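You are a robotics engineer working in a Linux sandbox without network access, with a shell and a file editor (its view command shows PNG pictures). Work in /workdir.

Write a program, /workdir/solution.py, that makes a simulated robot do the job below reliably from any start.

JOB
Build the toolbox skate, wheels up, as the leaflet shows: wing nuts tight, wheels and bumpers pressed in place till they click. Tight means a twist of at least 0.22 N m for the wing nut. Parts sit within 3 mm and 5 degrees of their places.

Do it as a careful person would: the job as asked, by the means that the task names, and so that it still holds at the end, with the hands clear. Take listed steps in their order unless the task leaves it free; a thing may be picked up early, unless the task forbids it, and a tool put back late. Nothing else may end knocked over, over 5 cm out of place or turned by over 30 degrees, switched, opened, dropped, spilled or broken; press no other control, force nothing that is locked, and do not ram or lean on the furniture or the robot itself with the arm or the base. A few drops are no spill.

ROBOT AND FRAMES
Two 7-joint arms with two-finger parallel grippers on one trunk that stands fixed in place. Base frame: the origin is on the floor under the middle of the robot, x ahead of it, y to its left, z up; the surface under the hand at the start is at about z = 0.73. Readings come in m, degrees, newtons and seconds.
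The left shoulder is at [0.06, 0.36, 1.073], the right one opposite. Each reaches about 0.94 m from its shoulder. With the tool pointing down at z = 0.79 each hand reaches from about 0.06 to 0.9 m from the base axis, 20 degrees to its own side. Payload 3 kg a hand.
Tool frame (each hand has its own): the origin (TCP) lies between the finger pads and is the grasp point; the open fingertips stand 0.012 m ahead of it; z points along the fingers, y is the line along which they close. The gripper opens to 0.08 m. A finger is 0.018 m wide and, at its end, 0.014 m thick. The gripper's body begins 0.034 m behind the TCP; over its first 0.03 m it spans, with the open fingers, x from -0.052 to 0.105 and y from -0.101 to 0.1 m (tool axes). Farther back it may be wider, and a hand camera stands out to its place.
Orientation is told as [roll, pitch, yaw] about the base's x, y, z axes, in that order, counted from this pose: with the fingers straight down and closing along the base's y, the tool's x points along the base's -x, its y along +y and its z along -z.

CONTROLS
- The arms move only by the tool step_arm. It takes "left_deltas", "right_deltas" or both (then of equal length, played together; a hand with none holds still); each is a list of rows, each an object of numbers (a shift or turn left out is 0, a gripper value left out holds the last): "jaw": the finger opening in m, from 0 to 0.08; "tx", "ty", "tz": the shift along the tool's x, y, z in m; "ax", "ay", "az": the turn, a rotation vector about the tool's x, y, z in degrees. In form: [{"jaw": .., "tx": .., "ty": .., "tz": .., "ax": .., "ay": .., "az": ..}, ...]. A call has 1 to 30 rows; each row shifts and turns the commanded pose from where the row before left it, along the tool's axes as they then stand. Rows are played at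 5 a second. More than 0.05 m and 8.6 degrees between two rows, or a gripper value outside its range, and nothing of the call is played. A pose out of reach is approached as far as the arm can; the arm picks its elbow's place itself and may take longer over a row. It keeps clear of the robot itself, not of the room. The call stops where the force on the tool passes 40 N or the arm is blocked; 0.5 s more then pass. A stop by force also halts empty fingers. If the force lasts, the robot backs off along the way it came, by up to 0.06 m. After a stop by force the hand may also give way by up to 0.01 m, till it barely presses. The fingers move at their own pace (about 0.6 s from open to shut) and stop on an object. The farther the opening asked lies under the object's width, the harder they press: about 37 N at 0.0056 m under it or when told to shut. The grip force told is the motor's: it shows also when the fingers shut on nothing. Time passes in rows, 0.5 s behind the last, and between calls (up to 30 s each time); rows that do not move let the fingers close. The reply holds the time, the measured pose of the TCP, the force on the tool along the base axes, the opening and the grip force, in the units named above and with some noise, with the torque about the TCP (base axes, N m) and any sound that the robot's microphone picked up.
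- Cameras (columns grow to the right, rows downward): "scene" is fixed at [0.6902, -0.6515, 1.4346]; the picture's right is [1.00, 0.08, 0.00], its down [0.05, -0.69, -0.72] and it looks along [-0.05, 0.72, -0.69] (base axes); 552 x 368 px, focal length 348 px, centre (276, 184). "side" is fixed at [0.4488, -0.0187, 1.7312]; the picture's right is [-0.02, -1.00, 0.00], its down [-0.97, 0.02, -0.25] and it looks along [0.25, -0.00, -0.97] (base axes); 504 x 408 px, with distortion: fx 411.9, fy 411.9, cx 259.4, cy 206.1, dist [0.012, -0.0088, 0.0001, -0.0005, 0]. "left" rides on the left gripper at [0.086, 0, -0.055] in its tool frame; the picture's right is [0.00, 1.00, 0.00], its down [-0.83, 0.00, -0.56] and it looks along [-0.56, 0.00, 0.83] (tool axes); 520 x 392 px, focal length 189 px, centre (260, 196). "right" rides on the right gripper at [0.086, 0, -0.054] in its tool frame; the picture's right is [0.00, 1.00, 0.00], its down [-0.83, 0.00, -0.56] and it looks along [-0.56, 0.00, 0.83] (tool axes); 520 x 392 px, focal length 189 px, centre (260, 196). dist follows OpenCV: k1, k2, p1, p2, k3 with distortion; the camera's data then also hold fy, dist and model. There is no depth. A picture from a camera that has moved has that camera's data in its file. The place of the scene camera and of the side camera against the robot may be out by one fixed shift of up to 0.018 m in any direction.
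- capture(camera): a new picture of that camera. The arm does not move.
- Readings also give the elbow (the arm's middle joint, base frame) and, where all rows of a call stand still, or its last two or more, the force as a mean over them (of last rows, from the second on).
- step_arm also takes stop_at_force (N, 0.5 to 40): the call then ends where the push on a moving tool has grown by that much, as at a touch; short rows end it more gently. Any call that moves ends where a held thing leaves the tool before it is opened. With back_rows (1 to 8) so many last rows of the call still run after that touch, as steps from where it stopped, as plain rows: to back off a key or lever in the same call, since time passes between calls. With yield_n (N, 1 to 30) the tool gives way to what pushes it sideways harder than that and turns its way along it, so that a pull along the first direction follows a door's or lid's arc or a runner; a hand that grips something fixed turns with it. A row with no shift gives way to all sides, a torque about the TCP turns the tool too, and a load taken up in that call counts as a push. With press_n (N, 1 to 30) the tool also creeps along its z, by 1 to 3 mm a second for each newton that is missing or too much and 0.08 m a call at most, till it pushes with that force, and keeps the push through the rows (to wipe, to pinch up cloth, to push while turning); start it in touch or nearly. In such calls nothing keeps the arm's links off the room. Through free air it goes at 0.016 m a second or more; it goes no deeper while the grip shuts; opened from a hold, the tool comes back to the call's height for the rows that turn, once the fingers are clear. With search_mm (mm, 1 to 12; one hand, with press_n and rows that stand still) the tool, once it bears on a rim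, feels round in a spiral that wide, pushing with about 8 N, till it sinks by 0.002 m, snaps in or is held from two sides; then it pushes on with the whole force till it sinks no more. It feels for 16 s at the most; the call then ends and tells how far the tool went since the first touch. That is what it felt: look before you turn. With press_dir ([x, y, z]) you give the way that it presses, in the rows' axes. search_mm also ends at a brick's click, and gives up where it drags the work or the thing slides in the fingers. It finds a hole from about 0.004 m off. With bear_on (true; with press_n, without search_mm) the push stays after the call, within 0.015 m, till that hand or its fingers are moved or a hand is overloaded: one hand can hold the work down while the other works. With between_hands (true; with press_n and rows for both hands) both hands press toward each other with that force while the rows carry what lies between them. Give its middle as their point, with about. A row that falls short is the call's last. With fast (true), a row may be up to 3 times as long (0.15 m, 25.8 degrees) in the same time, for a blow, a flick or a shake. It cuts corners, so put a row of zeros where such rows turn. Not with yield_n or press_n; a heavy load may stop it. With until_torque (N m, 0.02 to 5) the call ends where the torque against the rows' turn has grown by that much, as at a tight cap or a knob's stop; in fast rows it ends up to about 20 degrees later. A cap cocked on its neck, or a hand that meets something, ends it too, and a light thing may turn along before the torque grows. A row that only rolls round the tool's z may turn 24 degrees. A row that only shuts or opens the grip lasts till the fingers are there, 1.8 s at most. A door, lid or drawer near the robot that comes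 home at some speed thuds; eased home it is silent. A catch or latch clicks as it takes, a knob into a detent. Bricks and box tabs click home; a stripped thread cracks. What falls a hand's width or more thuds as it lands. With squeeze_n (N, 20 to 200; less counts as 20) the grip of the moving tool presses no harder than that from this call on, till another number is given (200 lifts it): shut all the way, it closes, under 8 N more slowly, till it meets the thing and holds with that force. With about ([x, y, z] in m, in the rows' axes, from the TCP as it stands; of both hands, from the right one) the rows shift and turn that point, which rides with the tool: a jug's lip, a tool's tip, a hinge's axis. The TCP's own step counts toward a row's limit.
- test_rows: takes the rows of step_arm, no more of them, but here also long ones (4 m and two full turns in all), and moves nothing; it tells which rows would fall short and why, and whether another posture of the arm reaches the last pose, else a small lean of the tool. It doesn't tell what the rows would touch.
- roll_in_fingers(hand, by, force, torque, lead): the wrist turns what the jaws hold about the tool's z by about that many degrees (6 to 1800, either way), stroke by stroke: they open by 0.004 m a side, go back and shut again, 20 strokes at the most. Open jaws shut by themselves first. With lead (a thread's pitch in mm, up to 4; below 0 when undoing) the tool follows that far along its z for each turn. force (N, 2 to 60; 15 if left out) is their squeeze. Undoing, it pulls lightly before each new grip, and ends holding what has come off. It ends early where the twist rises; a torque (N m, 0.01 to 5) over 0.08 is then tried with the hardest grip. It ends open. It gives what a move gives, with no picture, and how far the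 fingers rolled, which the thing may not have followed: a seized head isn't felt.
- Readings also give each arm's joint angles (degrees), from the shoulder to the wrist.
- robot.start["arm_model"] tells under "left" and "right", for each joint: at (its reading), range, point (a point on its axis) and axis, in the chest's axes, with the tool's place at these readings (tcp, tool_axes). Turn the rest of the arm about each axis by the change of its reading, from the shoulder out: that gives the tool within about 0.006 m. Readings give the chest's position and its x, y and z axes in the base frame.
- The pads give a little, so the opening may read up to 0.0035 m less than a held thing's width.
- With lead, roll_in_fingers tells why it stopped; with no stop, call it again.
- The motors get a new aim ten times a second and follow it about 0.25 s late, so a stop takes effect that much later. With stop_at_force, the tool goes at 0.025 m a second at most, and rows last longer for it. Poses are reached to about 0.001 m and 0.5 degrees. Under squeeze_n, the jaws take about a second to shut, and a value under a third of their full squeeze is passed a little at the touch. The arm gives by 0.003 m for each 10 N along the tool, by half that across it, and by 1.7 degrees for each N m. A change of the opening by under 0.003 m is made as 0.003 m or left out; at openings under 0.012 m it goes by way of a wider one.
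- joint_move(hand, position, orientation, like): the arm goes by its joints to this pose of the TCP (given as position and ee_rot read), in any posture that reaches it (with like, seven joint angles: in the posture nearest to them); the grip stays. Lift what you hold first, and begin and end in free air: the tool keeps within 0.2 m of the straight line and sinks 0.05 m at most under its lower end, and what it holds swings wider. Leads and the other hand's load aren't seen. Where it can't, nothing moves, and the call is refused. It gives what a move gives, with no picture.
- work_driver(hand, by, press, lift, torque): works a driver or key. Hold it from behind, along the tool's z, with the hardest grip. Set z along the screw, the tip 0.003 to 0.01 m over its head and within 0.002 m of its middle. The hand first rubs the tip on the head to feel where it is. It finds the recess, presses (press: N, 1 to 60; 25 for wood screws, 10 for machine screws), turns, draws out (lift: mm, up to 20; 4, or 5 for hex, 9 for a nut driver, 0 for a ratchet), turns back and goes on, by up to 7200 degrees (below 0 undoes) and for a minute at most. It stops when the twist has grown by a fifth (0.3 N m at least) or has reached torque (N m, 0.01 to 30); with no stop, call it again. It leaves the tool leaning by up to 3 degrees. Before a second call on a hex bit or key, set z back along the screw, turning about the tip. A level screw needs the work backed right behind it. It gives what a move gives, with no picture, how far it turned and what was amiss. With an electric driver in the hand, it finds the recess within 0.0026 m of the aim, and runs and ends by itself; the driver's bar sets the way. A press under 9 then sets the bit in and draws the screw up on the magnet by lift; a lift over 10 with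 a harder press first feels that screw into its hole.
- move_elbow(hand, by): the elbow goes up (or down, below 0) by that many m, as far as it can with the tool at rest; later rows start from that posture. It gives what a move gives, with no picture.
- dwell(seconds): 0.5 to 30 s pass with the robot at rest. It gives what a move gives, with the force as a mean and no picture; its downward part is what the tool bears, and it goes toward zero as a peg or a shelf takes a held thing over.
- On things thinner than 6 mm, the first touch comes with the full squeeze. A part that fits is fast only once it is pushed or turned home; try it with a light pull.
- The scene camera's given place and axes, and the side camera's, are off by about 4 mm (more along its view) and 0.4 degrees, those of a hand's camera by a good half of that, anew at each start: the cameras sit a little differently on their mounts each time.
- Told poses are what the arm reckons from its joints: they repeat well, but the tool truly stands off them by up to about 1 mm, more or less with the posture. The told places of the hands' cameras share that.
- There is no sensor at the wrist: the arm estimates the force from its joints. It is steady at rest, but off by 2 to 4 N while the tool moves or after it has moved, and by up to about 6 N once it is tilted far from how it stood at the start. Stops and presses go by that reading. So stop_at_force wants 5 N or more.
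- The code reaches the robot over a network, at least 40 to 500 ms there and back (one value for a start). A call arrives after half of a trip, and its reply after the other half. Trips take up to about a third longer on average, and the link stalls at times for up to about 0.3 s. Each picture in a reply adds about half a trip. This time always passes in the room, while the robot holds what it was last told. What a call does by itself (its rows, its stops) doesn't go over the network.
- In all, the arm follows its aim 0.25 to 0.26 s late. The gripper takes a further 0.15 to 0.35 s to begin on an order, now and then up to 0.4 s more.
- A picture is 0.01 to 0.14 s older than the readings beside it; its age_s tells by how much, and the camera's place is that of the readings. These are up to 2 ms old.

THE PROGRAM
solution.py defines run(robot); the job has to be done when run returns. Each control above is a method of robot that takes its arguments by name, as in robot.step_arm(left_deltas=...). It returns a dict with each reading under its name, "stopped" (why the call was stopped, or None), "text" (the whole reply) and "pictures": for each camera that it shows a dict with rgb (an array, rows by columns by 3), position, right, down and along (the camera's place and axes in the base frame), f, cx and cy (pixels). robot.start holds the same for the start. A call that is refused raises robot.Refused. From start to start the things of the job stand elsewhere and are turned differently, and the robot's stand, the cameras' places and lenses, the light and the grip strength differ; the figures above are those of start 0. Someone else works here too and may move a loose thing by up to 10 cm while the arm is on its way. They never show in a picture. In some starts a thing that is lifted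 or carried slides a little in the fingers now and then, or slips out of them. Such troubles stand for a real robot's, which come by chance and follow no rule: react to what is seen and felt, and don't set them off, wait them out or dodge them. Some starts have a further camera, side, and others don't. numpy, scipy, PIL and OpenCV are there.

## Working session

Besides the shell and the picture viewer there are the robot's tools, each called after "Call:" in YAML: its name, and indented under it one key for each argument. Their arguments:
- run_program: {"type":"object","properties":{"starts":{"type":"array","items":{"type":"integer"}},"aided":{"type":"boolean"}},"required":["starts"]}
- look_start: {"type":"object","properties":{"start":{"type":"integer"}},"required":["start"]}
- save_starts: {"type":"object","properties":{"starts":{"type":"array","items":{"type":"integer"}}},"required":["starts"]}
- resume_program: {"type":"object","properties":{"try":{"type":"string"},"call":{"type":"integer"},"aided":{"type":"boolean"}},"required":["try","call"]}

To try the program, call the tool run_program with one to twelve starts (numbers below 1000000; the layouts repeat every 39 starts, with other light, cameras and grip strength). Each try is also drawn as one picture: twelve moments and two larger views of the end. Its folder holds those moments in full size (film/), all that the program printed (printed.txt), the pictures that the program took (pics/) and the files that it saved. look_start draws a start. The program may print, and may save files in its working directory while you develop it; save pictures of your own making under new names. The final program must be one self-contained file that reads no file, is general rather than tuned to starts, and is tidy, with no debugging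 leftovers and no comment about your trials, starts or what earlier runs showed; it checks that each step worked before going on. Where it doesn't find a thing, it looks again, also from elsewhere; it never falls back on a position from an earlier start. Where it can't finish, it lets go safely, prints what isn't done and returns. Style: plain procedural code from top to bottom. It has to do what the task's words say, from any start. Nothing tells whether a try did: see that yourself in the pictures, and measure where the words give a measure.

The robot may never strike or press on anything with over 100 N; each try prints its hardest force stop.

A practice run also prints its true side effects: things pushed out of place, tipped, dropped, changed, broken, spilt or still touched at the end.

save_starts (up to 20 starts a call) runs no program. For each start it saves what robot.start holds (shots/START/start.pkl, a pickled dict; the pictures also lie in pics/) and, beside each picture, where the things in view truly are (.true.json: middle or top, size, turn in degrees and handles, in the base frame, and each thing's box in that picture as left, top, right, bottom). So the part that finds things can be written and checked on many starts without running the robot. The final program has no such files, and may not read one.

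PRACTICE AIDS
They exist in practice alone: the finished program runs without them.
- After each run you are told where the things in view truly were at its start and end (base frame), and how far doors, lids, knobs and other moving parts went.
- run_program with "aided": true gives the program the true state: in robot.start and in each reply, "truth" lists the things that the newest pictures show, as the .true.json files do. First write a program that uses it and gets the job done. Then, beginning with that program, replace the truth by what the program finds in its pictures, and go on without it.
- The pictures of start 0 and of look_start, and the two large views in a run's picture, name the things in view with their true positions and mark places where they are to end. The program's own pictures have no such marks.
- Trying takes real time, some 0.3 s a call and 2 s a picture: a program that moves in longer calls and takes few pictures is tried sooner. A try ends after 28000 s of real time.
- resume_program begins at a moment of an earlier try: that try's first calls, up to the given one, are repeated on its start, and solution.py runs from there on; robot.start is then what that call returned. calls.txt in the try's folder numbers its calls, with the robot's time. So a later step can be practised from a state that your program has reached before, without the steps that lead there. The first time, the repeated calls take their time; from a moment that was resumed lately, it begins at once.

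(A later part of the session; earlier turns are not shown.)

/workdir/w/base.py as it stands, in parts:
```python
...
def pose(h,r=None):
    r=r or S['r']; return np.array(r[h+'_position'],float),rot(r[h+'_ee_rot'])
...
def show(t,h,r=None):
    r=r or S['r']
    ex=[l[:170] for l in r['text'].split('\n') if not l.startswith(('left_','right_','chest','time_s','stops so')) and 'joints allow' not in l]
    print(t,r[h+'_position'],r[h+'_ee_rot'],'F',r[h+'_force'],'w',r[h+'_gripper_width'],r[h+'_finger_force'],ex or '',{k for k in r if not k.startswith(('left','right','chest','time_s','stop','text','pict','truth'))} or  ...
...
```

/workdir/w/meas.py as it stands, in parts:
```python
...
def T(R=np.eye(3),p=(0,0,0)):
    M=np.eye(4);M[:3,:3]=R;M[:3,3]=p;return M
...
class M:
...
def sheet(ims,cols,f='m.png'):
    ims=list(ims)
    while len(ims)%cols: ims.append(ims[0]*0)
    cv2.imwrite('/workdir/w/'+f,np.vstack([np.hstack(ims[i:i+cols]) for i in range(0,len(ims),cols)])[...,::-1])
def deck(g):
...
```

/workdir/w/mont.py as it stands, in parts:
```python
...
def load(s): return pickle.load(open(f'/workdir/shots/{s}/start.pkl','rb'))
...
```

View /workdir/w/m.png

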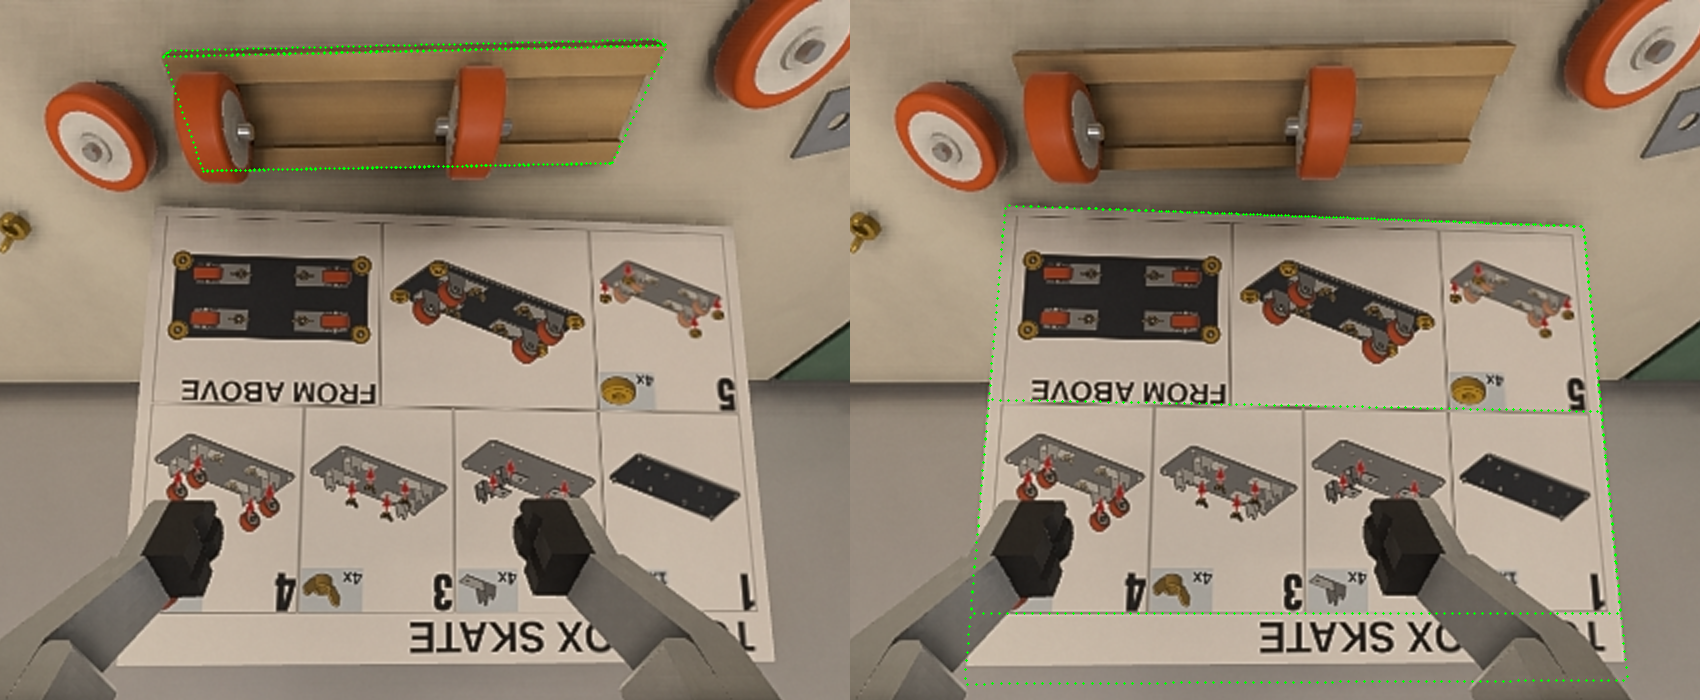

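```bash
cd /workdir/w; cat > t2.py <<'E'
from meas import *
np.set_printoptions(suppress=True,linewidth=170,precision=3)
Ms=[];ims=[]
for s in range(39):
    d=pickle.load(open(f'../shots/{s}/start.pkl','rb'))
    for h in('left','right'):
        p=d['pictures'][h];pp,R=pose(h,d)
        C=T(np.array([p['right'],p['down'],p['along']]).T,p['position']);M=np.linalg.inv(T(R,pp))@C
        Ms.append(np.r_[M[:3,3]*1000,M[:3,2],p['f'],p['cx'],p['cy'],p['rgb'].shape[:2],pp,d[h+'_ee_rot'],d['chest position']])
Ms=np.array(Ms);print(Ms.min(0));print(Ms.max(0));print(p.keys(),{k:v for k,v in p.items() if k!='rgb'})
for s,h in [(1,'left'),(3,'left'),(5,'left'),(9,'right'),(14,'left'),(22,'left')]:
    d=pickle.load(open(f'../shots/{s}/start.pkl','rb'));a=cv2.GaussianBlur(d['pictures'][h]['rgb'].astype(np.float32),(0,0),1)+4
    w=np.log(a[...,0]/a[...,2]);ref=np.median(w[20:120,100:300])
    ims.append(cv2.applyColorMap(np.clip(128+(w-ref)*320,0,255).astype(np.uint8),cv2.COLORMAP_JET)[:330,:,::-1])
sheet(ims,3)
E
python3 t2.py
```

```text
[ 84.9    -0.751 -56.7    -0.564  -0.002   0.826 189.1   260.    196.    392.    520.      0.406  -0.402   0.964  -0.1    -0.1    -0.2    -0.     -0.      1.073]
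[ 86.301   0.998 -55.3    -0.56    0.002   0.829 189.1   260.    196.    392.    520.      0.677   0.401   1.069   0.1     0.1     0.4     0.      0.      1.073]
dict_keys(['position', 'right', 'down', 'along', 'f', 'cx', 'cy', 'age_s', 'rgb']) {'position': array([ 0.494, -0.356,  1.076]), 'right': array([-0.001,  1.   ,  0.001]), 'down': array([0.827, 0.001, 0.563]), 'along': array([ 0.563,  0.001, -0.827]), 'f': 189.1, 'cx': 260.0, 'cy': 196.0, 'age_s': 0.11}
```

View /workdir/w/m.png

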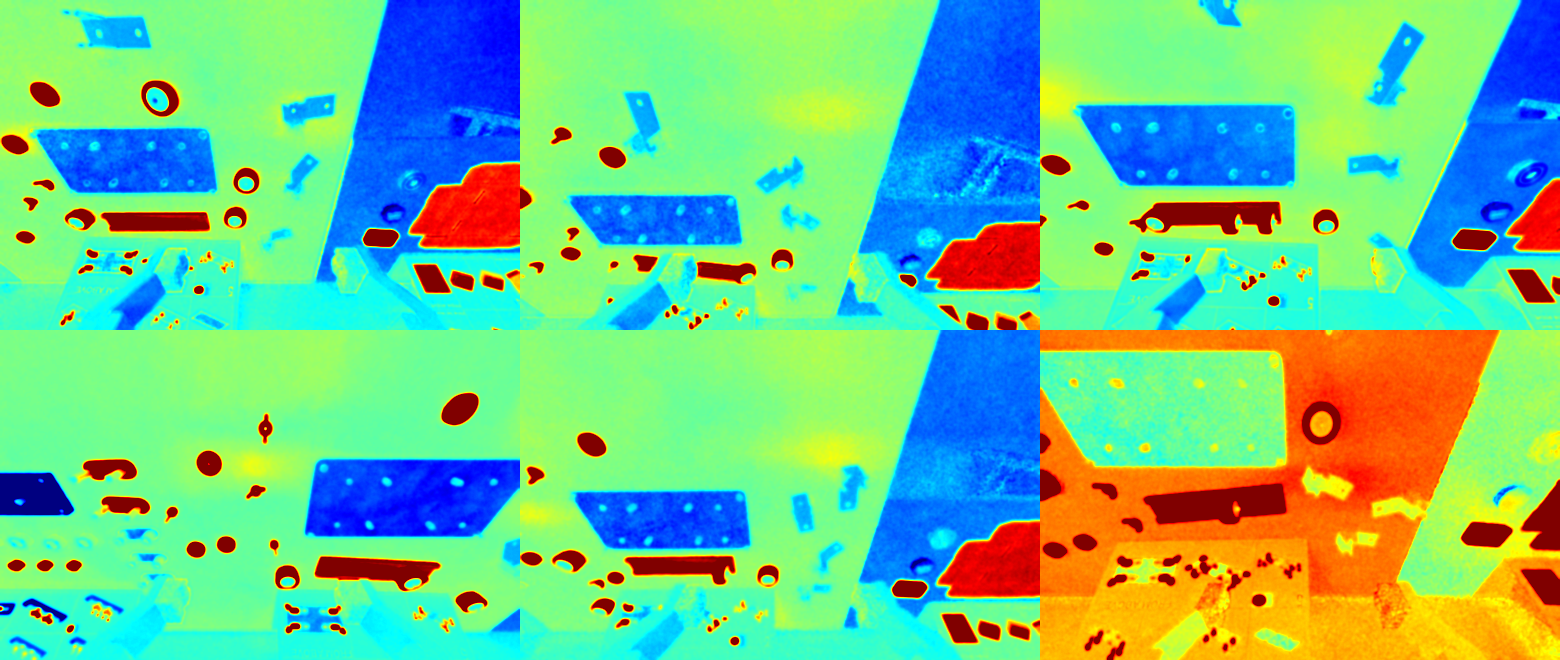

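```bash
mkdir -p /workdir/src; cd /workdir/src; cat > a_shapes.py <<'E'
"""Builds the toolbox skate in the leaflet's order: forks, wing nuts, wheels, corner bumpers.

The parts are found by fitting their outlines to the pictures of the hand cameras. Each is taken with
a grip that also suits its place on the deck; where there is none, it is set down and taken afresh.
Poses are 4 x 4 matrices in the base frame. Lengths are in m, but the parts' dimensions are in mm.
"""
import cv2
import numpy as np
from scipy.spatial import ConvexHull
from scipy.spatial.transform import Rotation

MM = 0.001
TABLE = 0.73
DECK_TOP = TABLE + 8 * MM
HANDS = ("left", "right")
KINDS = ("fork", "wing nut", "wheel", "bumper")
inv = np.linalg.inv
norm = np.linalg.norm

# What is known of the robot and the room; filled in as the job goes on.
state = {}


class Failed(Exception):
    """A step did not work; it may be tried again."""


# ---------------------------------------------------------------- poses

def frame(position=(0, 0, 0), roll=0, pitch=0, yaw=0):
    pose = np.eye(4)
    pose[:3, :3] = Rotation.from_euler("xyz", [roll, pitch, yaw], degrees=True).as_matrix()
    pose[:3, 3] = position
    return pose


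def twist(shift_and_turn):
    pose = np.eye(4)
    pose[:3, :3] = cv2.Rodrigues(np.array(shift_and_turn[3:6], float))[0]
    pose[:3, 3] = shift_and_turn[:3]
    return pose


def shifted(pose, shift):
    pose = pose.copy()
    pose[..., :3, 3] += shift
    return pose


def raised(pose, height):
    return shifted(pose, (0, 0, height))


def apply(pose, points):
    return points @ pose[:3, :3].T + pose[:3, 3]


def distance(a, b):
    return norm(a[..., :3, 3] - b[..., :3, 3], axis=-1)


def angle(a, b):
    trace = (a[..., :3, :3] * b[..., :3, :3]).sum((-1, -2))
    return np.degrees(np.arccos(np.clip((trace - 1) / 2, -1, 1)))


def unit(vectors):
    return vectors / np.maximum(norm(vectors, axis=-1, keepdims=True), 1e-12)


DOWN = frame(pitch=180)


# ---------------------------------------------------------------- shapes

def box(x, y, z):
    return np.array([(i, j, k) for i in x for j in y for k in z], float)


def prism(outline, y):
    return np.array([(x, j, z) for x, z in outline for j in y], float)


def ring(radius, z, centre=(0, 0), n=24):
    a = np.arange(n) * 2 * np.pi / n
    return np.c_[centre[0] + radius * np.cos(a), centre[1] + radius * np.sin(a), np.full(n, z)]


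def lathe(profile, centre=(0, 0), n=24):
    return np.vstack([ring(radius, z, centre, n) for radius, z in profile])


def shape(solids, marks=(), step=1.5):
    """A body of convex solids, with its edges sampled. Marks are (closed line, normal's z) on its faces."""
    solids = [np.array(corners, float) * MM for corners in solids]
    edges, planes = [], []
    for corners in solids:
        hull = ConvexHull(corners)
        planes.append(np.unique(hull.equations.round(6), axis=0))
        for i, triangle in enumerate(hull.simplices):
            for k, j in enumerate(hull.neighbors[i]):
                first, second = hull.equations[i, :3], hull.equations[j, :3]
                if j > i and first @ second < 0.9999:
                    edges.append((*corners[np.delete(triangle, k)], first, second, first @ second < 0.7))
    for line, up in marks:
        line = np.array(line, float) * MM
        edges += [(a, b, (0, 0, up), (0, 0, up), True) for a, b in zip(line, np.roll(line, 1, axis=0))]
    samples = []
    for a, b, first, second, sharp in edges:
        length = norm(b - a) / (step * MM)
        n = max(1, round(length))
        samples += [np.r_[a + (b - a) * (i + 0.5) / n, unit(b - a), first, second, sharp, length / n]
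                    for i in range(n)]
    samples = np.array(samples)
    touched = sum((samples[:, :3] @ p[:, :3].T + p[:, 3]).max(1) < 0.05 * MM for p in planes)
    corners = np.vstack(solids)
    return dict(solids=solids, planes=planes, samples=samples[touched < 2], corners=corners,
                middle=(corners.min(0) + corners.max(0)) / 2)


def fork_shape():
    """Origin: under the axle, at the locating hole; x points away from the tail."""
    solids = [box((-72, 20), (-18, 18), (0, 3.5))]
    for side in (1, -1):
        cheek = (side * 14.8, side * 18)
        solids.append(prism([(-20, 3.5), (20, 3.5), (15, 30.5), (-15, 30.5)], cheek))
        for k in (1, -1):
            prong = [(15, 30.5), (11, 43), (7, 43), (4.5, 39.8), (4.5, 30.5)]
            solids.append(prism([(k * x, z) for x, z in prong], cheek))
    return shape(solids, [(ring(4.55, z, (x, 0), 16), up) for x in (0, -58) for z, up in ((3.5, 1), (0, -1))], 2)


def nut_shape():
    """Origin: the middle of the foot; the wings lie along x."""
    wing = [(8.4, 0.6), (17.4, 11.4), (16.9, 18.4), (12.25, 18.6), (6.1, 9)]
    solids = [lathe([(8.3, 0), (8.3, 9.5)])] + [prism([(k * x, z) for x, z in wing], (-1.55, 1.55)) for k in (1, -1)]
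    return shape(solids, [(ring(4.4, 9.5, n=16), 1), (ring(4.4, 0, n=16), -1)], 1.2)


def wheel_shape():
    """Origin: the middle; the axle lies along z."""
    tread = [(22 + 3 * np.cos(a), k * (8 + 3 * np.sin(a))) for a in np.radians([0, 30, 60, 90]) for k in (1, -1)]
    solids = [lathe(tread, n=48), lathe([(3.75, -20), (3.75, 20)], n=12)]
    return shape(solids, [(ring(17.7, k * 11.2, n=36), k) for k in (1, -1)], 2.5)


def bumper_shape():
    """Origin: the middle of the foot."""
    body = lathe([(17, 0), (17, 11.5), (15.5, 14)], n=48)
    return shape([body], [(ring(5.25, 14, n=16), 1), (ring(5.25, 0, n=16), -1)], 2)


def deck_shape():
    """Origin: the middle of the top; the long side lies along y."""
    corners = [(i, j) for i in (1, -1) for j in (1, -1)]
    solids = [np.vstack([lathe([(12, 0), (12, -4)], (63 * i, 158 * j)) for i, j in corners])]
    for i, j in corners:
        for x, y, radius, height in ((41, 55, 4, 13.5), (41, 113, 3.5, 8.3), (63, 158, 5, 12.3)):
            solids.append(lathe([(radius, 0), (radius, height - 1), (radius - 1, height)], (i * x, j * y), 12))
    return shape(solids, step=2.5)


SHAPES = {
    "fork": fork_shape(),
    "wing nut": nut_shape(),
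    "wheel": wheel_shape(),
    "bumper": bumper_shape(),
    "deck": deck_shape(),
    "tray": shape([box((-28, 28), (-130, 130), (0, 5))]
                  + [box((16 * k, 28 * k), (-130, 130), (5, 12)) for k in (1, -1)], step=5),
    "leaflet": shape([box((0, 297), (-210, 210), (-1, 0))], step=6),
}


def resting(kind, roll=0, pitch=0, height=0):
    """The pose of a part that rests, turned like this, on the table at the base frame's origin."""
    pose = frame(roll=roll, pitch=pitch)
    middle = apply(pose, SHAPES[kind]["middle"])
    lowest = apply(pose, SHAPES[kind]["corners"])[:, 2].min()
    return shifted(pose, (-middle[0], -middle[1], TABLE + height * MM - lowest))


def middle_of(kind, pose):
    return apply(pose, SHAPES[kind]["middle"])


def finger_solids(opening):
    """The two fingers in the tool frame, in m."""
    finger = np.vstack([box((-9.5, 9.5), (0, 14), [12]), box((-10.5, 10.5), (0, 16), [-9]),
                        box((-13, 13), (0, 28), [-36])]) * MM
    return [(finger + (0, opening / 2, 0)) * (1, k, 1) for k in (1, -1)]
E
cat > b_vision.py <<'E'


# ---------------------------------------------------------------- pictures

def told_camera(picture):
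    u, _, v = np.linalg.svd(np.array([picture["right"], picture["down"], picture["along"]]).T)
    pose = np.eye(4)
    pose[:3, :3], pose[:3, 3] = u @ v, picture["position"]
    return pose


def camera(view):
    return view["told"] @ state["mount error"][view["hand"]]


def to_pixels(view, points):
    """Points in the camera's frame as (column, row)."""
    return view["centre"] + view["f"] * points[..., :2] / np.maximum(points[..., 2:], 0.005)


def project(view, points):
    return to_pixels(view, apply(inv(camera(view)), points))


def pixel_values(image, pixels):
    """The image at these pixels; zero outside it."""
    columns = np.clip(np.rint(pixels[..., 0]), -1, image.shape[1]).astype(int)
    rows = np.clip(np.rint(pixels[..., 1]), -1, image.shape[0]).astype(int)
    inside = (columns >= 0) & (columns < image.shape[1]) & (rows >= 0) & (rows < image.shape[0])
    return image[rows * inside, columns * inside] * inside


def silhouette(view, solids, margin=0):
    """The pixels that convex solids (base frame) cover."""
    mask = np.zeros(view["lab"].shape[:2], np.uint8)
    to_camera = inv(camera(view))
    for corners in solids:
        corners = apply(to_camera, corners)
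        if corners[:, 2].min() > 0.01:
            outline = cv2.convexHull(np.rint(to_pixels(view, corners) * 8).astype(np.int32))
            cv2.fillConvexPoly(mask, outline, 1, shift=3)
    return cv2.dilate(mask, disc(margin)) > 0


def disc(radius):
    size = 2 * int(round(radius)) + 1
    return cv2.getStructuringElement(cv2.MORPH_ELLIPSE, (size, size))


def solids_at(kind, pose):
    return [apply(pose, corners) for corners in SHAPES[kind]["solids"]]


def make_view(picture, hand, opening):
    """Prepares a picture: its colours, how strong its edges are in 12 directions, and its unhidden part."""
    rgb = picture["rgb"].astype(np.float32)
    lab = cv2.GaussianBlur(cv2.cvtColor(rgb / 255, cv2.COLOR_RGB2Lab), (0, 0), 0.6)
    log = np.log(cv2.GaussianBlur(rgb, (0, 0), 0.8) + 4)
    across = cv2.Sobel(lab, cv2.CV_32F, 1, 0) / 4
    down = cv2.Sobel(lab, cv2.CV_32F, 0, 1) / 4
    grain = np.median(np.sqrt((across ** 2 + down ** 2).sum(2)))
    slopes = [norm(across * np.float32(np.cos(a)) + down * np.float32(np.sin(a)), axis=2)
              for a in np.arange(12) * np.pi / 12]
    edges = [np.maximum(slopes[i] - slopes[i - 6], 0) / (slopes[i] + slopes[i - 6] + 3 * grain + 1) for i in range(12)]
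    told = told_camera(picture)
    view = dict(hand=hand, told=told, tool=told @ inv(state["mount"][hand]), f=picture["f"], lab=lab, grain=grain,
                centre=np.array([picture["cx"], picture["cy"]]) - 0.5, edges=np.array(edges, np.float32),
                warm=log[..., 0] - log[..., 2], red=log[..., 0] - log[..., 1], light=log.mean(2))
    palm = box((-21, 23), (-102, 102), (-34, -60)) * MM
    hand_solids = [apply(view["tool"], corners) for corners in finger_solids(opening) + [palm]]
    view["clear"] = ~silhouette(view, hand_solids, 3 if hand in state["calibrated"] else 12)
    view["clear"][:4] = view["clear"][:, :4] = view["clear"][:, -4:] = False
    return view


def add_colours(view):
    """Marks the pixels that have each kind's colour, judged against the table's own."""
    warm, red = state["table colour"][view["hand"]]
    plain = (abs(view["warm"] - warm) < 0.1) & (abs(view["red"] - red) < 0.06) & view["clear"]
    small = cv2.resize(np.dstack([plain * (view["warm"] - warm), plain]), None, fx=0.125, fy=0.125,
                       interpolation=cv2.INTER_AREA)
    drift = cv2.resize(cv2.GaussianBlur(small, (0, 0), 5), plain.shape[::-1])
    warm = view["warm"] - warm - drift[..., 0] / (drift[..., 1] + 0.05)
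    red = view["red"] - red
    orange = (warm > 0.45) & (red > 0.45)
    yellow = (warm > 0.5) & (red < 0.4) & (warm > 2.5 * red)
    view["colour"] = {"fork": (warm < -0.09) & (warm > -0.5) & (abs(red + 0.03) < 0.15), "wing nut": yellow,
                      "wheel": orange, "bumper": yellow, "tray": (warm > 0.25) & ~orange,
                      "table": (warm > -0.07) & (warm < 0.25) & (abs(red) < 0.12)}


def hiding(view, things):
    """A copy of the view without the pixels that these (kind, pose) cover."""
    solids = [corners for kind, pose in things for corners in solids_at(kind, pose)]
    return dict(view, clear=view["clear"] & ~silhouette(view, solids, 2))


# ---------------------------------------------------------------- fitting outlines

def visible_edges(kind, eye):
    """The edge samples of a shape that are seen from a point in its frame: points, directions, weights."""
    samples = SHAPES[kind]["samples"]
    sight = eye - samples[:, :3]
    first, second = (sight * samples[:, 6:9]).sum(1) > 0, (sight * samples[:, 9:12]).sum(1) > 0
    samples = samples[(first != second) | (first & (samples[:, 12] > 0))]
    for planes in SHAPES[kind]["planes"]:
        depth = samples[:, :3] @ planes[:, :3].T + planes[:, 3] + 0.15 * MM
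        rate = (eye - samples[:, :3]) @ planes[:, :3].T
        crossing = -depth / np.where(abs(rate) < 1e-12, 1e-12, rate)
        samples = samples[np.where(rate < 0, crossing, 0).max(1) >= np.where(rate >= 0, crossing, 1).min(1)]
    return samples[:, :3], samples[:, 3:6], samples[:, 13]


def outline(view, kind, pose):
    """The edges that the view should show: model points, pixels, normals in the picture, weights."""
    to_camera = inv(camera(view)) @ pose
    points, directions, weights = visible_edges(kind, inv(to_camera)[:3, 3])
    in_camera = apply(to_camera, points)
    pixels = to_pixels(view, in_camera)
    along = to_pixels(view, apply(to_camera, points + directions * 0.1 * MM)) - pixels
    weights = weights * np.minimum(norm(along, axis=1) * in_camera[:, 2] / (view["f"] * 0.1 * MM), 1)
    ahead = in_camera[:, 2] > 0.02
    return points[ahead], pixels[ahead], unit(along[ahead, ::-1] * (-1, 1)), weights[ahead]


def direction_bins(normals):
    return np.rint(np.arctan2(normals[:, 1], normals[:, 0]) * 12 / np.pi).astype(int) % 12


def nearest_edges(view, pixels, normals, reach):
    """How far along each normal the picture's own edge lies, and how sure that is."""
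    steps = np.arange(-reach - 1, reach + 1.01, 0.5)
    along = normals[:, ::-1] * (-1, 1)
    profile = 0
    for aside in (-0.8, 0, 0.8):
        at = (pixels[:, None] + steps[:, None] * normals[:, None] + aside * along[:, None]).astype(np.float32)
        profile = profile + cv2.remap(view["lab"], at[..., 0], at[..., 1], cv2.INTER_CUBIC,
                                      borderMode=cv2.BORDER_REPLICATE) / 3
    slope, steps = norm(profile[:, 2:] - profile[:, :-2], axis=2), steps[1:-1]
    peaks = (slope[:, 1:-1] >= slope[:, :-2]) & (slope[:, 1:-1] > slope[:, 2:])
    merit = peaks * np.sqrt(slope[:, 1:-1]) * np.exp(-0.5 * (steps[1:-1] / (0.6 * reach)) ** 2)
    best, each = merit.argmax(1) + 1, np.arange(len(merit))
    a, b, c = slope[each, best - 1], slope[each, best], slope[each, best + 1]
    offsets = steps[best] + 0.25 * (a - c) / np.minimum(a - 2 * b + c, -1e-6)
    return offsets, peaks.any(1) * b ** 2 / (b ** 2 + (2 + view["grain"]) ** 2)


def fit(kind, start, views, spread, reaches=(4, 3, 2, 2, 1.5), axes=np.eye(4)):
    """Moves a shape till its edges meet those of the views.

    Spread tells how far it may be off: three shifts (mm) along and three turns (degrees) about the axes.
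    With six more values the mount of the views' camera is corrected as well.
    """
    spread = np.maximum(spread, 0.01) * np.resize([MM] * 3 + [np.pi / 180] * 3, len(spread))
    pivot = shifted(axes, middle_of(kind, start) - axes[:3, 3])
    local = inv(pivot) @ start
    hand = views[0]["hand"]
    mount = state["mount error"][hand]
    x = np.zeros(len(spread))
    nudges = np.vstack([np.zeros(len(x)), np.eye(len(x)) * 1e-5])
    for reach in reaches:
        poses = np.array([pivot @ twist(x + nudge) @ local for nudge in nudges])
        mounts = np.array([inv(twist((x + nudge)[6:])) @ twist(x[6:]) if len(x) > 6 else np.eye(4) for nudge in nudges])
        rates, offsets, weights = [], [], []
        for view in views:
            points, pixels, normals, weight = outline(view, kind, poses[0])
            seen = pixel_values(view["clear"], pixels)
            if seen.any():
                offset, sure = nearest_edges(view, pixels[seen], normals[seen], reach)
                moved = np.array([to_pixels(view, apply(m, points[seen])) for m in mounts @ inv(camera(view)) @ poses])
                rates.append(((moved[1:] - moved[0]) * normals[seen]).sum(2).T / 1e-5)
                offsets.append(offset)
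                weights.append(weight[seen] * sure)
        if not rates:
            break
        rates, offsets, weights = np.vstack(rates), np.concatenate(offsets), np.concatenate(weights)
        change = np.zeros(len(x))
        for _ in range(6):
            weighted = rates.T * weights / (1 + ((offsets - rates @ change) * 3 / reach) ** 2) ** 2
            change = np.linalg.solve(weighted @ rates + np.diag(spread ** -2), weighted @ offsets - x / spread ** 2)
        x = x + change
        if len(x) > 6:
            state["mount error"][hand] = mount @ twist(x[6:])
    return pivot @ twist(x) @ local


def edge_support(view, kind, pose):
    """How well the view shows the shape's edges there (0 to 1), and the share of them that it can show."""
    _, pixels, normals, weights = outline(view, kind, pose)
    seen = pixel_values(view["clear"], pixels)
    if not seen.any():
        return 0.0, 0.0
    pixels, normals = pixels[seen], normals[seen]
    offsets, _ = nearest_edges(view, pixels, normals, 2)
    at = np.clip(np.rint(pixels + offsets[:, None] * normals).astype(int), 0, np.array(view["clear"].shape[::-1]) - 1)
    strength = view["edges"][direction_bins(normals), at[:, 1], at[:, 0]]
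    support = np.minimum(strength / 0.4, 1) / (1 + (offsets / 1.1) ** 4)
    return np.average(support, weights=weights[seen] + 1e-9), weights[seen].sum() / (weights.sum() + 1e-9)


def colour_support(view, kind, pose):
    """How well the shape's silhouette there agrees with a patch of the kind's colour (0 to 1)."""
    body = silhouette(view, solids_at(kind, pose))
    colour = view["colour"][kind]
    inner = body & view["clear"]
    if not inner.any():
        return 0.0
    near, far = (cv2.dilate(body.astype(np.uint8), disc(radius)) > 0 for radius in (2, 5))
    rim = far & ~near & view["clear"]
    filled = min(colour[inner].mean() / (0.45 if kind == "wheel" else 0.75), 1)
    return filled * (1 - colour[rim].sum() / max(rim.sum(), 1))


def support(kind, pose, views, coloured=True):
    """How surely the views show the shape there (0 to 1); zero if they show too little of the place."""
    total = weight = 0
    for view in views:
        edges, share = edge_support(view, kind, pose)
        if share > 0.25:
            total += share * (np.sqrt(edges * colour_support(view, kind, pose)) * edges ** 0.5 if coloured else edges)
            weight += share
    return total / weight if weight > 0.3 else 0.0


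def match(kind, poses, views, radius, step):
    """Slides each pose over a level patch and gives its best place, the best matches first."""
    ticks = np.arange(-radius, radius + 1e-6, step) * MM
    shifts = np.array([(x, y, 0) for x in ticks for y in ticks], np.float32)
    found = []
    for view in views:
        if "soft edges" not in view:
            soft = [cv2.GaussianBlur(cv2.dilate(np.minimum(edge, 0.6), disc(1)), (0, 0), 0.8) for edge in view["edges"]]
            view["soft edges"] = np.array(soft)
    for pose in poses:
        total, weight = np.zeros(len(shifts)), np.zeros(len(shifts))
        for view in views:
            points, _, normals, weights = outline(view, kind, pose)
            some = slice(0, None, 1 + len(points) // 120)
            to_camera = inv(camera(view))
            moved = apply(to_camera @ pose, points[some]) + (shifts @ to_camera[:3, :3].T)[:, None]
            at = np.clip(np.rint(to_pixels(view, moved)), 0, np.array(view["clear"].shape[::-1]) - 1).astype(int)
            seen = view["clear"][at[..., 1], at[..., 0]]
            weights = weights[some] / (weights[some].sum() + 1e-9)
            total += (view["soft edges"][direction_bins(normals[some]), at[..., 1], at[..., 0]] * seen) @ weights
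            weight += seen @ weights
        scores = total / (weight + 0.15 * len(views))
        found.append((scores.max(), shifted(pose, shifts[scores.argmax()])))
    return [pose for _, pose in sorted(found, key=lambda item: -item[0])]
E
```

```text
(no output)
```

```bash
cd /workdir/src; cat > c_find.py <<'E'


# ---------------------------------------------------------------- finding things

CELL = 2.5 * MM
GRID = np.stack(np.meshgrid(np.arange(0.05, 1.2, CELL), np.arange(-1.0, 1.0, CELL), indexing="ij"), -1)
CORNERS = [(1, 1), (1, -1), (-1, 1), (-1, -1)]

# The places on the deck, far ones first.
FORK_PLACES = [frame((41 * MM * i, 113 * MM * j, 0), yaw=90 * j) for i, j in CORNERS]
PLACES = {
    "fork": FORK_PLACES,
    "wing nut": [place @ frame((-58 * MM, 0, 3.5 * MM)) for place in FORK_PLACES],
    "wheel": [place @ frame((0, 0, 34.6 * MM), roll=90) for place in FORK_PLACES],
    "bumper": [frame((63 * MM * i, 158 * MM * j, 0)) for i, j in CORNERS],
}

# How a loose part may rest: its pose, and the turns about the vertical that make it look different.
RESTS = {
    "fork": [(resting("fork"), range(0, 360, 8))],
    "wing nut": [(resting("wing nut"), range(0, 180, 12))],
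    "wheel": [(resting("wheel"), [0]), (resting("wheel", height=6), [0]),
              (resting("wheel", pitch=13), range(0, 360, 45)), (resting("wheel", pitch=26), range(0, 360, 30)),
              (resting("wheel", pitch=90), range(0, 180, 12)), (resting("wheel", pitch=90, height=5), range(0, 180, 12))],
    "bumper": [(resting("bumper"), [0])],
}


def from_above(views, images, height):
    """The mean of the views' images on a level plane, near views counting most, and where any shows it."""
    points = np.dstack([GRID, np.full(GRID.shape[:2], height)]).astype(np.float32)
    total = weight = 0
    for view, image in zip(views, images):
        in_camera = apply(inv(camera(view)).astype(np.float32), points)
        pixels = to_pixels(view, in_camera)
        share = pixel_values(view["clear"], pixels) * (in_camera[..., 2] > 0.03) / (in_camera ** 2).sum(2)
        total = total + share * pixel_values(image, pixels)
        weight = weight + share
    return (total / np.maximum(weight, 1e-6)).astype(np.float32), weight > 0


def in_frame(pose):
    """The grid's cells as x and y along a level thing's own axes."""
    ahead = unit(pose[:2, 1] @ [[0, -1], [1, 0]])
    offset = GRID - pose[:2, 3]
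    return offset @ ahead, offset @ (-ahead[1], ahead[0])


def smooth(image, radius):
    return cv2.GaussianBlur(image, (0, 0), radius * MM / CELL)


def peaks(image, count, apart, floor):
    image, found = image.copy(), []
    while len(found) < count and image.max() > floor:
        found.append(GRID[np.unravel_index(image.argmax(), image.shape)])
        image[norm(GRID - found[-1], axis=2) < apart * MM] = floor
    return found


def best_fit(kind, poses, views, radius, step, spread, tries=3, coloured=True):
    """The support and the pose of the best fit that starts from the best matches of these poses."""
    fits = [fit(kind, pose, views, spread) for pose in match(kind, poses, views, radius, step)[:tries]]
    return max(((support(kind, pose, views, coloured), pose) for pose in fits), key=lambda item: item[0])


def find_deck(views):
    """The deck is a dark oblong of its size with a brighter border all round."""
    light, seen = from_above(views, [view["light"] - np.median(view["light"]) for view in views], DECK_TOP)
    dark = cv2.blur(light, (110, 40))
    sides = [np.roll(cv2.blur(light, (90, 8)), k * 42, 0) for k in (1, -1)]
    sides += [np.roll(cv2.blur(light, (8, 40)), k * 80, 1) for k in (1, -1)]
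    contrast = (np.mean(sides, axis=0) + np.min(sides, axis=0) - 2 * dark) * seen
    best = (0, None)
    for x, y in peaks(contrast, 3, 120, 0.2):
        poses = [frame((x, y, DECK_TOP), yaw=yaw) for yaw in range(-30, 31, 3)]
        best = max(best, best_fit("deck", poses, views, 40, 4, (10, 10, 0, 0, 0, 3), 1, False), key=lambda item: item[0])
    return best[1] if best[0] > 0.3 else None


def learn_table_colour(views):
    """The table's colour in this hand's camera is the commonest one round the deck."""
    x, y = in_frame(state["deck"])
    around = (abs(y) < 0.33) & (x < 0.1) & (x > -0.25) & ((abs(x) > 0.09) | (abs(y) > 0.185))
    colour = []
    for name in ("warm", "red", "light"):
        image, seen = from_above(views, [view[name] for view in views], TABLE)
        colour.append(np.median(image[around & seen]))
    state["table colour"][views[0]["hand"]] = colour


def calibrate(views):
    """Corrects the mount of a hand's camera by making its views of the deck agree."""
    for reaches in ((8, 6, 5, 4), (4, 3, 2, 2, 1.5)):
        state["deck"] = fit("deck", state["deck"], views, (10, 10, 0.05, 0, 0, 2, 3, 3, 3, 0.4, 0.4, 0.4), reaches)
    state["calibrated"].add(views[0]["hand"])


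def find_tray(views):
    wood, _ = from_above(views, [view["colour"]["tray"] for view in views], TABLE + 8 * MM)
    wood[norm(GRID - state["deck"][:2, 3], axis=2) > 0.35] = 0
    best = (0, None)
    for x, y in peaks(cv2.blur(wood, (104, 26)), 1, 100, 0.2):
        poses = [frame((x, y, TABLE), yaw=yaw) for yaw in range(-30, 31, 2)]
        best = best_fit("tray", poses, views, 36, 3, (10, 10, 0, 0, 0, 3), 2, False)
    return best[1] if best[0] > 0.2 else None


def find_leaflet(views):
    """The leaflet is the pale sheet that leans behind the deck; in the table's plane it hides a wide strip."""
    hidden, seen = from_above(views, [~view["colour"]["table"] & ~view["colour"]["tray"] for view in views], TABLE)
    x, y = in_frame(state["deck"])
    rise = np.roll(cv2.blur(hidden, (160, 12)), -6, 0) - np.roll(cv2.blur(hidden, (160, 12)), 6, 0)
    best = (0, None)
    for x, y in peaks(rise * seen * (x > 0.11) * (x < 0.35) * (abs(y) < 0.2), 1, 100, 0.1):
        poses = [frame((x, y + aside, TABLE + 6 * MM), pitch=-60, yaw=yaw)
                 for yaw in range(-8, 9, 2) for aside in (-0.04, 0, 0.04)]
        best = best_fit("leaflet", poses, views, 21, 3, (10, 10, 0, 0, 2, 2), 3, False)
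    return best[1] if best[0] > 0.2 else None


def part_spread(kind):
    return (6, 6, 3, 8, 8, 8) if kind == "wheel" else (6, 6, 0.3, 0.3, 0.3, 10)


def rests_at(kind, x, y):
    return [frame((x, y, 0), yaw=yaw) @ pose for pose, yaws in RESTS[kind] for yaw in yaws]


def nearest_views(views, point, count):
    """The views that show a point largest."""
    showing = [view for view in views if pixel_values(view["clear"], project(view, point))
               and apply(inv(camera(view)), point)[2] > 0.03]
    return sorted(showing, key=lambda view: norm(camera(view)[:3, 3] - point))[:count]


def find_parts(kind, views, count, within=None):
    """Up to so many loose parts of a kind, as (support, pose), the surest first."""
    height = middle_of(kind, RESTS[kind][0][0])[2] if kind != "fork" else TABLE + 8 * MM
    evidence, _ = from_above(views, [view["colour"][kind] for view in views], height)
    size = {"fork": 16, "wing nut": 6, "wheel": 16, "bumper": 9}[kind]
    evidence = smooth(evidence, size) - 0.8 * smooth(evidence, 2.2 * size)
    evidence[norm(GRID - state["deck"][:2, 3], axis=2) > 0.62] = 0
    if state["leaflet"] is not None:
        x, y = in_frame(state["leaflet"])
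        evidence[(x > 0) & (abs(y) < 0.21)] = 0
    for other, pose in mounted_parts():
        if other == kind:
            evidence[norm(GRID - middle_of(kind, pose)[:2], axis=2) < 2 * size * MM] = 0
    if within is not None:
        evidence[norm(GRID - within[0][:2], axis=2) > within[1]] = 0
    found = []
    for x, y in peaks(evidence, 2 * count + 12, 2.6 * size, 0.07):
        near = nearest_views(views, np.array([x, y, height]), 3)
        if near:
            radius, step = {"fork": (27, 3), "wing nut": (6, 1.5), "wheel": (12, 2), "bumper": (6, 2)}[kind]
            found.append(best_fit(kind, rests_at(kind, x, y), near, radius, step, part_spread(kind)))
    parts = []
    for score, pose in sorted(found, key=lambda item: -item[0]):
        if score > 0.2 and all(norm(middle_of(kind, pose) - middle_of(kind, other)) > 0.02 for _, other in parts):
            parts.append((score, pose))
    return parts[:count]


def mounted_parts():
    return [(kind, state["deck"] @ PLACES[kind][i]) for kind in KINDS for i in state["mounted"][kind]]
E
python3 - <<'E'
import re
s=open('/workdir/src/b_vision.py').read()
s=s.replace('''    warm, red = state["table colour"][view["hand"]]
''','''    warm, red, light = state["table colour"][view["hand"]]
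''').replace('''    view["colour"] = {"fork": (warm < -0.09) & (warm > -0.5) & (abs(red + 0.03) < 0.15), "wing nut": yellow,
                      "wheel": orange, "bumper": yellow, "tray": (warm > 0.25) & ~orange,
''','''    steel = (warm < -0.09) & (warm > -0.5) & (abs(red + 0.03) < 0.12) & (view["light"] > light - 0.95)
    view["colour"] = {"fork": steel, "wing nut": yellow, "wheel": orange, "bumper": yellow,
                      "tray": (warm > 0.25) & ~orange,
''')
open('/workdir/src/b_vision.py','w').write(s)
E
cd /workdir/w; cat > dev.py <<'E'
import glob,pickle,json,time,sys,os
os.environ['OMP_NUM_THREADS']='1';os.environ['OPENBLAS_NUM_THREADS']='1'
exec(''.join(open(f).read() for f in sorted(glob.glob('/workdir/src/[a-y]_*.py'))))
cv2.setNumThreads(1)
np.set_printoptions(suppress=True,linewidth=170,precision=4)
NAME={'fork':'wheel fork','wing nut':'wing nut','wheel':'skate wheel','bumper':'corner bumper'}
def tool(r,h): return frame(r[h+'_position'],*r[h+'_ee_rot'])@DOWN
def init(d):
    state.clear();state.update({'mount':{h:inv(tool(d,h))@told_camera(d['pictures'][h]) for h in HANDS},'mount error':{h:np.eye(4) for h in HANDS},'calibrated':set(),'table colour':{},'mounted':{k:[] for k in KINDS},'leaflet':None,'tray':None})
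def truth(s):
    out=[]
    for f in glob.glob(f'/workdir/shots/{s%39}/pics/*.true.json'):
        for t in json.load(open(f))['things']:
            if not any(o['centre']==t['centre'] for o in out): out.append(t)
    return out
def yaw_of(p): return np.degrees(np.arctan2(p[1,0],p[0,0]))
def draw(view,rgb,things,sc=2):
    im=cv2.resize(rgb,None,fx=sc,fy=sc,interpolation=cv2.INTER_CUBIC)
    m=cv2.resize(view['clear'].astype(np.uint8),None,fx=sc,fy=sc,interpolation=0);im[cv2.Canny(m*255,50,100)>0]=(255,0,255)
    for k,p in things:
        for a in (outline(view,k,p)[1]+.5)*sc-.5:
            if abs(a).max()<1e4: cv2.circle(im,(int(round(a[0])),int(round(a[1]))),1 if sc>2 else 0,(0,255,0) if k!='bumper' else (0,0,255),-1)
    return im
def sheet(ims,cols,f='m.png'):
    ims=list(ims)
    while len(ims)%cols: ims.append(ims[0]*0)
    cv2.imwrite('/workdir/w/'+f,np.vstack([np.hstack(ims[i:i+cols]) for i in range(0,len(ims),cols)])[...,::-1])
E
cat > t3.py <<'E'
exec(open('dev.py').read())
out={}
for s in range(int(sys.argv[1]),39,2):
    d=pickle.load(open(f'../shots/{s}/start.pkl','rb'));init(d);t=time.time()
    vs=[make_view(d['pictures'][h],h,.08) for h in HANDS]
    state['deck']=D=find_deck(vs)
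    if D is None: print(s,'no deck');continue
    for v in vs: learn_table_colour([v]);add_colours(v)
    T=find_tray(vs);L=find_leaflet(vs);out[s]=(D,T,L)
    f=lambda k,P:'none' if P is None else '%6.3f %6.3f %5.1f s%.2f'%(*(P[:2,3]-(0 if k=='deck' else D[:2,3])),yaw_of(P),support(k,P,vs,False))
    print(s,f('deck',D),'|',f('tray',T),'|',f('leaflet',L),'%.1f'%(time.time()-t))
pickle.dump(out,open(f'fixed{sys.argv[1]}.pkl','wb'))
E
python3 t3.py 0 > o0 2>&1 & python3 t3.py 1 > o1 2>&1; wait; cat o0 o1 | sort -n
```

```text
0  0.645  0.039   0.2 s0.83 |  0.166 -0.001   1.8 s0.59 |  0.161 -0.171   4.7 s0.30 2.2
1  0.595 -0.058   0.4 s0.55 |  0.158 -0.002   0.1 s0.60 |  0.291 -0.031  -8.5 s0.43 2.1
2  0.646 -0.012   0.3 s0.72 |  0.168  0.026   0.8 s0.62 | none 1.9
3  0.696 -0.009  -0.0 s0.62 |  0.163  0.155   9.6 s0.33 | none 1.8
4  0.648 -0.011  -0.2 s0.76 |  0.200  0.030   0.1 s0.69 |  0.176 -0.041   1.3 s0.34 2.0
5  0.594  0.040   0.1 s0.50 |  0.138  0.005   0.4 s0.55 |  0.116  0.081   0.0 s0.46 1.9
6  0.645  0.043   0.4 s0.63 |  0.141  0.011   0.4 s0.76 | none 1.9
7  0.596  0.041   0.2 s0.59 |  0.141  0.005  10.0 s0.71 | none 2.0
8  0.642 -0.011   0.1 s0.67 |  0.134 -0.051   5.8 s0.59 |  0.151 -0.007   5.7 s0.47 1.9
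9  0.595 -0.008   0.3 s0.83 |  0.166  0.004  -3.7 s0.79 |  0.143 -0.006  -3.7 s0.55 1.9
10  0.595 -0.058  -0.1 s0.89 |  0.156 -0.017   7.6 s0.81 |  0.299 -0.043  -7.3 s0.36 1.9
11  0.597  0.041   0.1 s0.62 |  0.130 -0.090   1.1 s0.64 |  0.104  0.071   0.1 s0.36 1.9
12  0.646  0.037   0.0 s0.62 |  0.143 -0.006   5.8 s0.77 |  0.300 -0.021  -5.9 s0.36 2.0
13  0.595  0.041  -0.0 s0.70 |  0.161 -0.003  -0.1 s0.66 |  0.267  0.019   7.7 s0.55 1.8
14  0.644 -0.007  -0.0 s0.57 |  0.125 -0.011   0.6 s0.66 | none 1.7
15  0.593 -0.058   0.0 s0.66 |  0.165 -0.000  -0.3 s0.63 |  0.282 -0.136   0.5 s0.36 1.7
16  0.593  0.140   0.0 s0.63 |  0.166  0.013  -0.9 s0.62 |  0.187  0.007  -0.8 s0.55 1.8
17  0.592  0.092   0.0 s0.61 |  0.165 -0.005  -3.0 s0.56 |  0.309 -0.011  -6.2 s0.41 1.7
18  0.595  0.139  -0.2 s0.65 |  0.163  0.002   0.4 s0.67 | none 1.7
19  0.598 -0.011  -0.3 s0.71 |  0.162 -0.000  -0.2 s0.79 |  0.314 -0.002  -0.7 s0.60 1.8
20  0.594  0.089   0.4 s0.71 |  0.149  0.003   1.2 s0.66 |  0.343 -0.099   1.6 s0.42 1.8
21  0.594 -0.159   0.1 s0.51 |  0.145  0.026  -8.3 s0.76 |  0.305  0.006  -4.3 s0.55 1.7
22  0.597 -0.009  -0.0 s0.74 |  0.147  0.031   5.5 s0.77 |  0.295 -0.123   1.1 s0.41 1.7
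23  0.696  0.141   0.2 s0.80 |  0.161  0.002   0.2 s0.73 |  0.138 -0.003   0.8 s0.54 1.7
24  0.596 -0.061   0.3 s0.68 |  0.144  0.004   4.0 s0.55 |  0.123  0.136  -2.0 s0.37 1.7
25  0.594 -0.059   0.0 s0.87 |  0.155  0.000   3.1 s0.65 |  0.324 -0.155   4.1 s0.30 1.7
26  0.595 -0.007   0.1 s0.85 |  0.136 -0.002  -6.7 s0.79 |  0.306  0.017  -8.1 s0.37 1.8
27  0.645 -0.062   0.1 s0.67 |  0.157  0.001  -1.5 s0.71 |  0.302 -0.048  -7.4 s0.39 1.8
28  0.595  0.090   0.4 s0.88 |  0.190 -0.003   0.2 s0.70 |  0.307 -0.037  -3.0 s0.37 1.8
29  0.643  0.091  -0.0 s0.72 |  0.154 -0.000  -3.1 s0.71 |  0.307 -0.005   0.1 s0.64 1.8
30  0.644  0.089  -0.2 s0.81 |  0.166 -0.004  -7.1 s0.68 |  0.139 -0.175  -2.9 s0.41 1.8
31  0.644  0.040  -0.1 s0.78 |  0.163  0.078 -12.5 s0.69 |  0.163  0.134  -1.0 s0.53 1.7
32  0.595  0.138  -0.1 s0.65 |  0.154 -0.013  -3.4 s0.72 |  0.251 -0.109   4.3 s0.44 1.9
33  0.600 -0.007   0.2 s0.75 |  0.158  0.000   0.1 s0.57 | none 1.8
34  0.644 -0.012   0.2 s0.74 |  0.160  0.023   4.4 s0.57 |  0.296 -0.054  -2.5 s0.36 1.7
35  0.595  0.037   0.2 s0.64 |  0.149  0.002   0.2 s0.61 | none 1.8
36  0.647 -0.014   0.5 s0.85 |  0.161  0.002   0.7 s0.77 |  0.267 -0.196   1.7 s0.63 1.7
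37  0.594  0.042   0.0 s0.73 |  0.145  0.012  -3.7 s0.83 |  0.304 -0.001  -2.9 s0.52 1.7
38  0.643 -0.010   0.1 s0.80 |  0.150  0.023  -0.1 s0.54 |  0.123  0.086   2.2 s0.42 1.7
```

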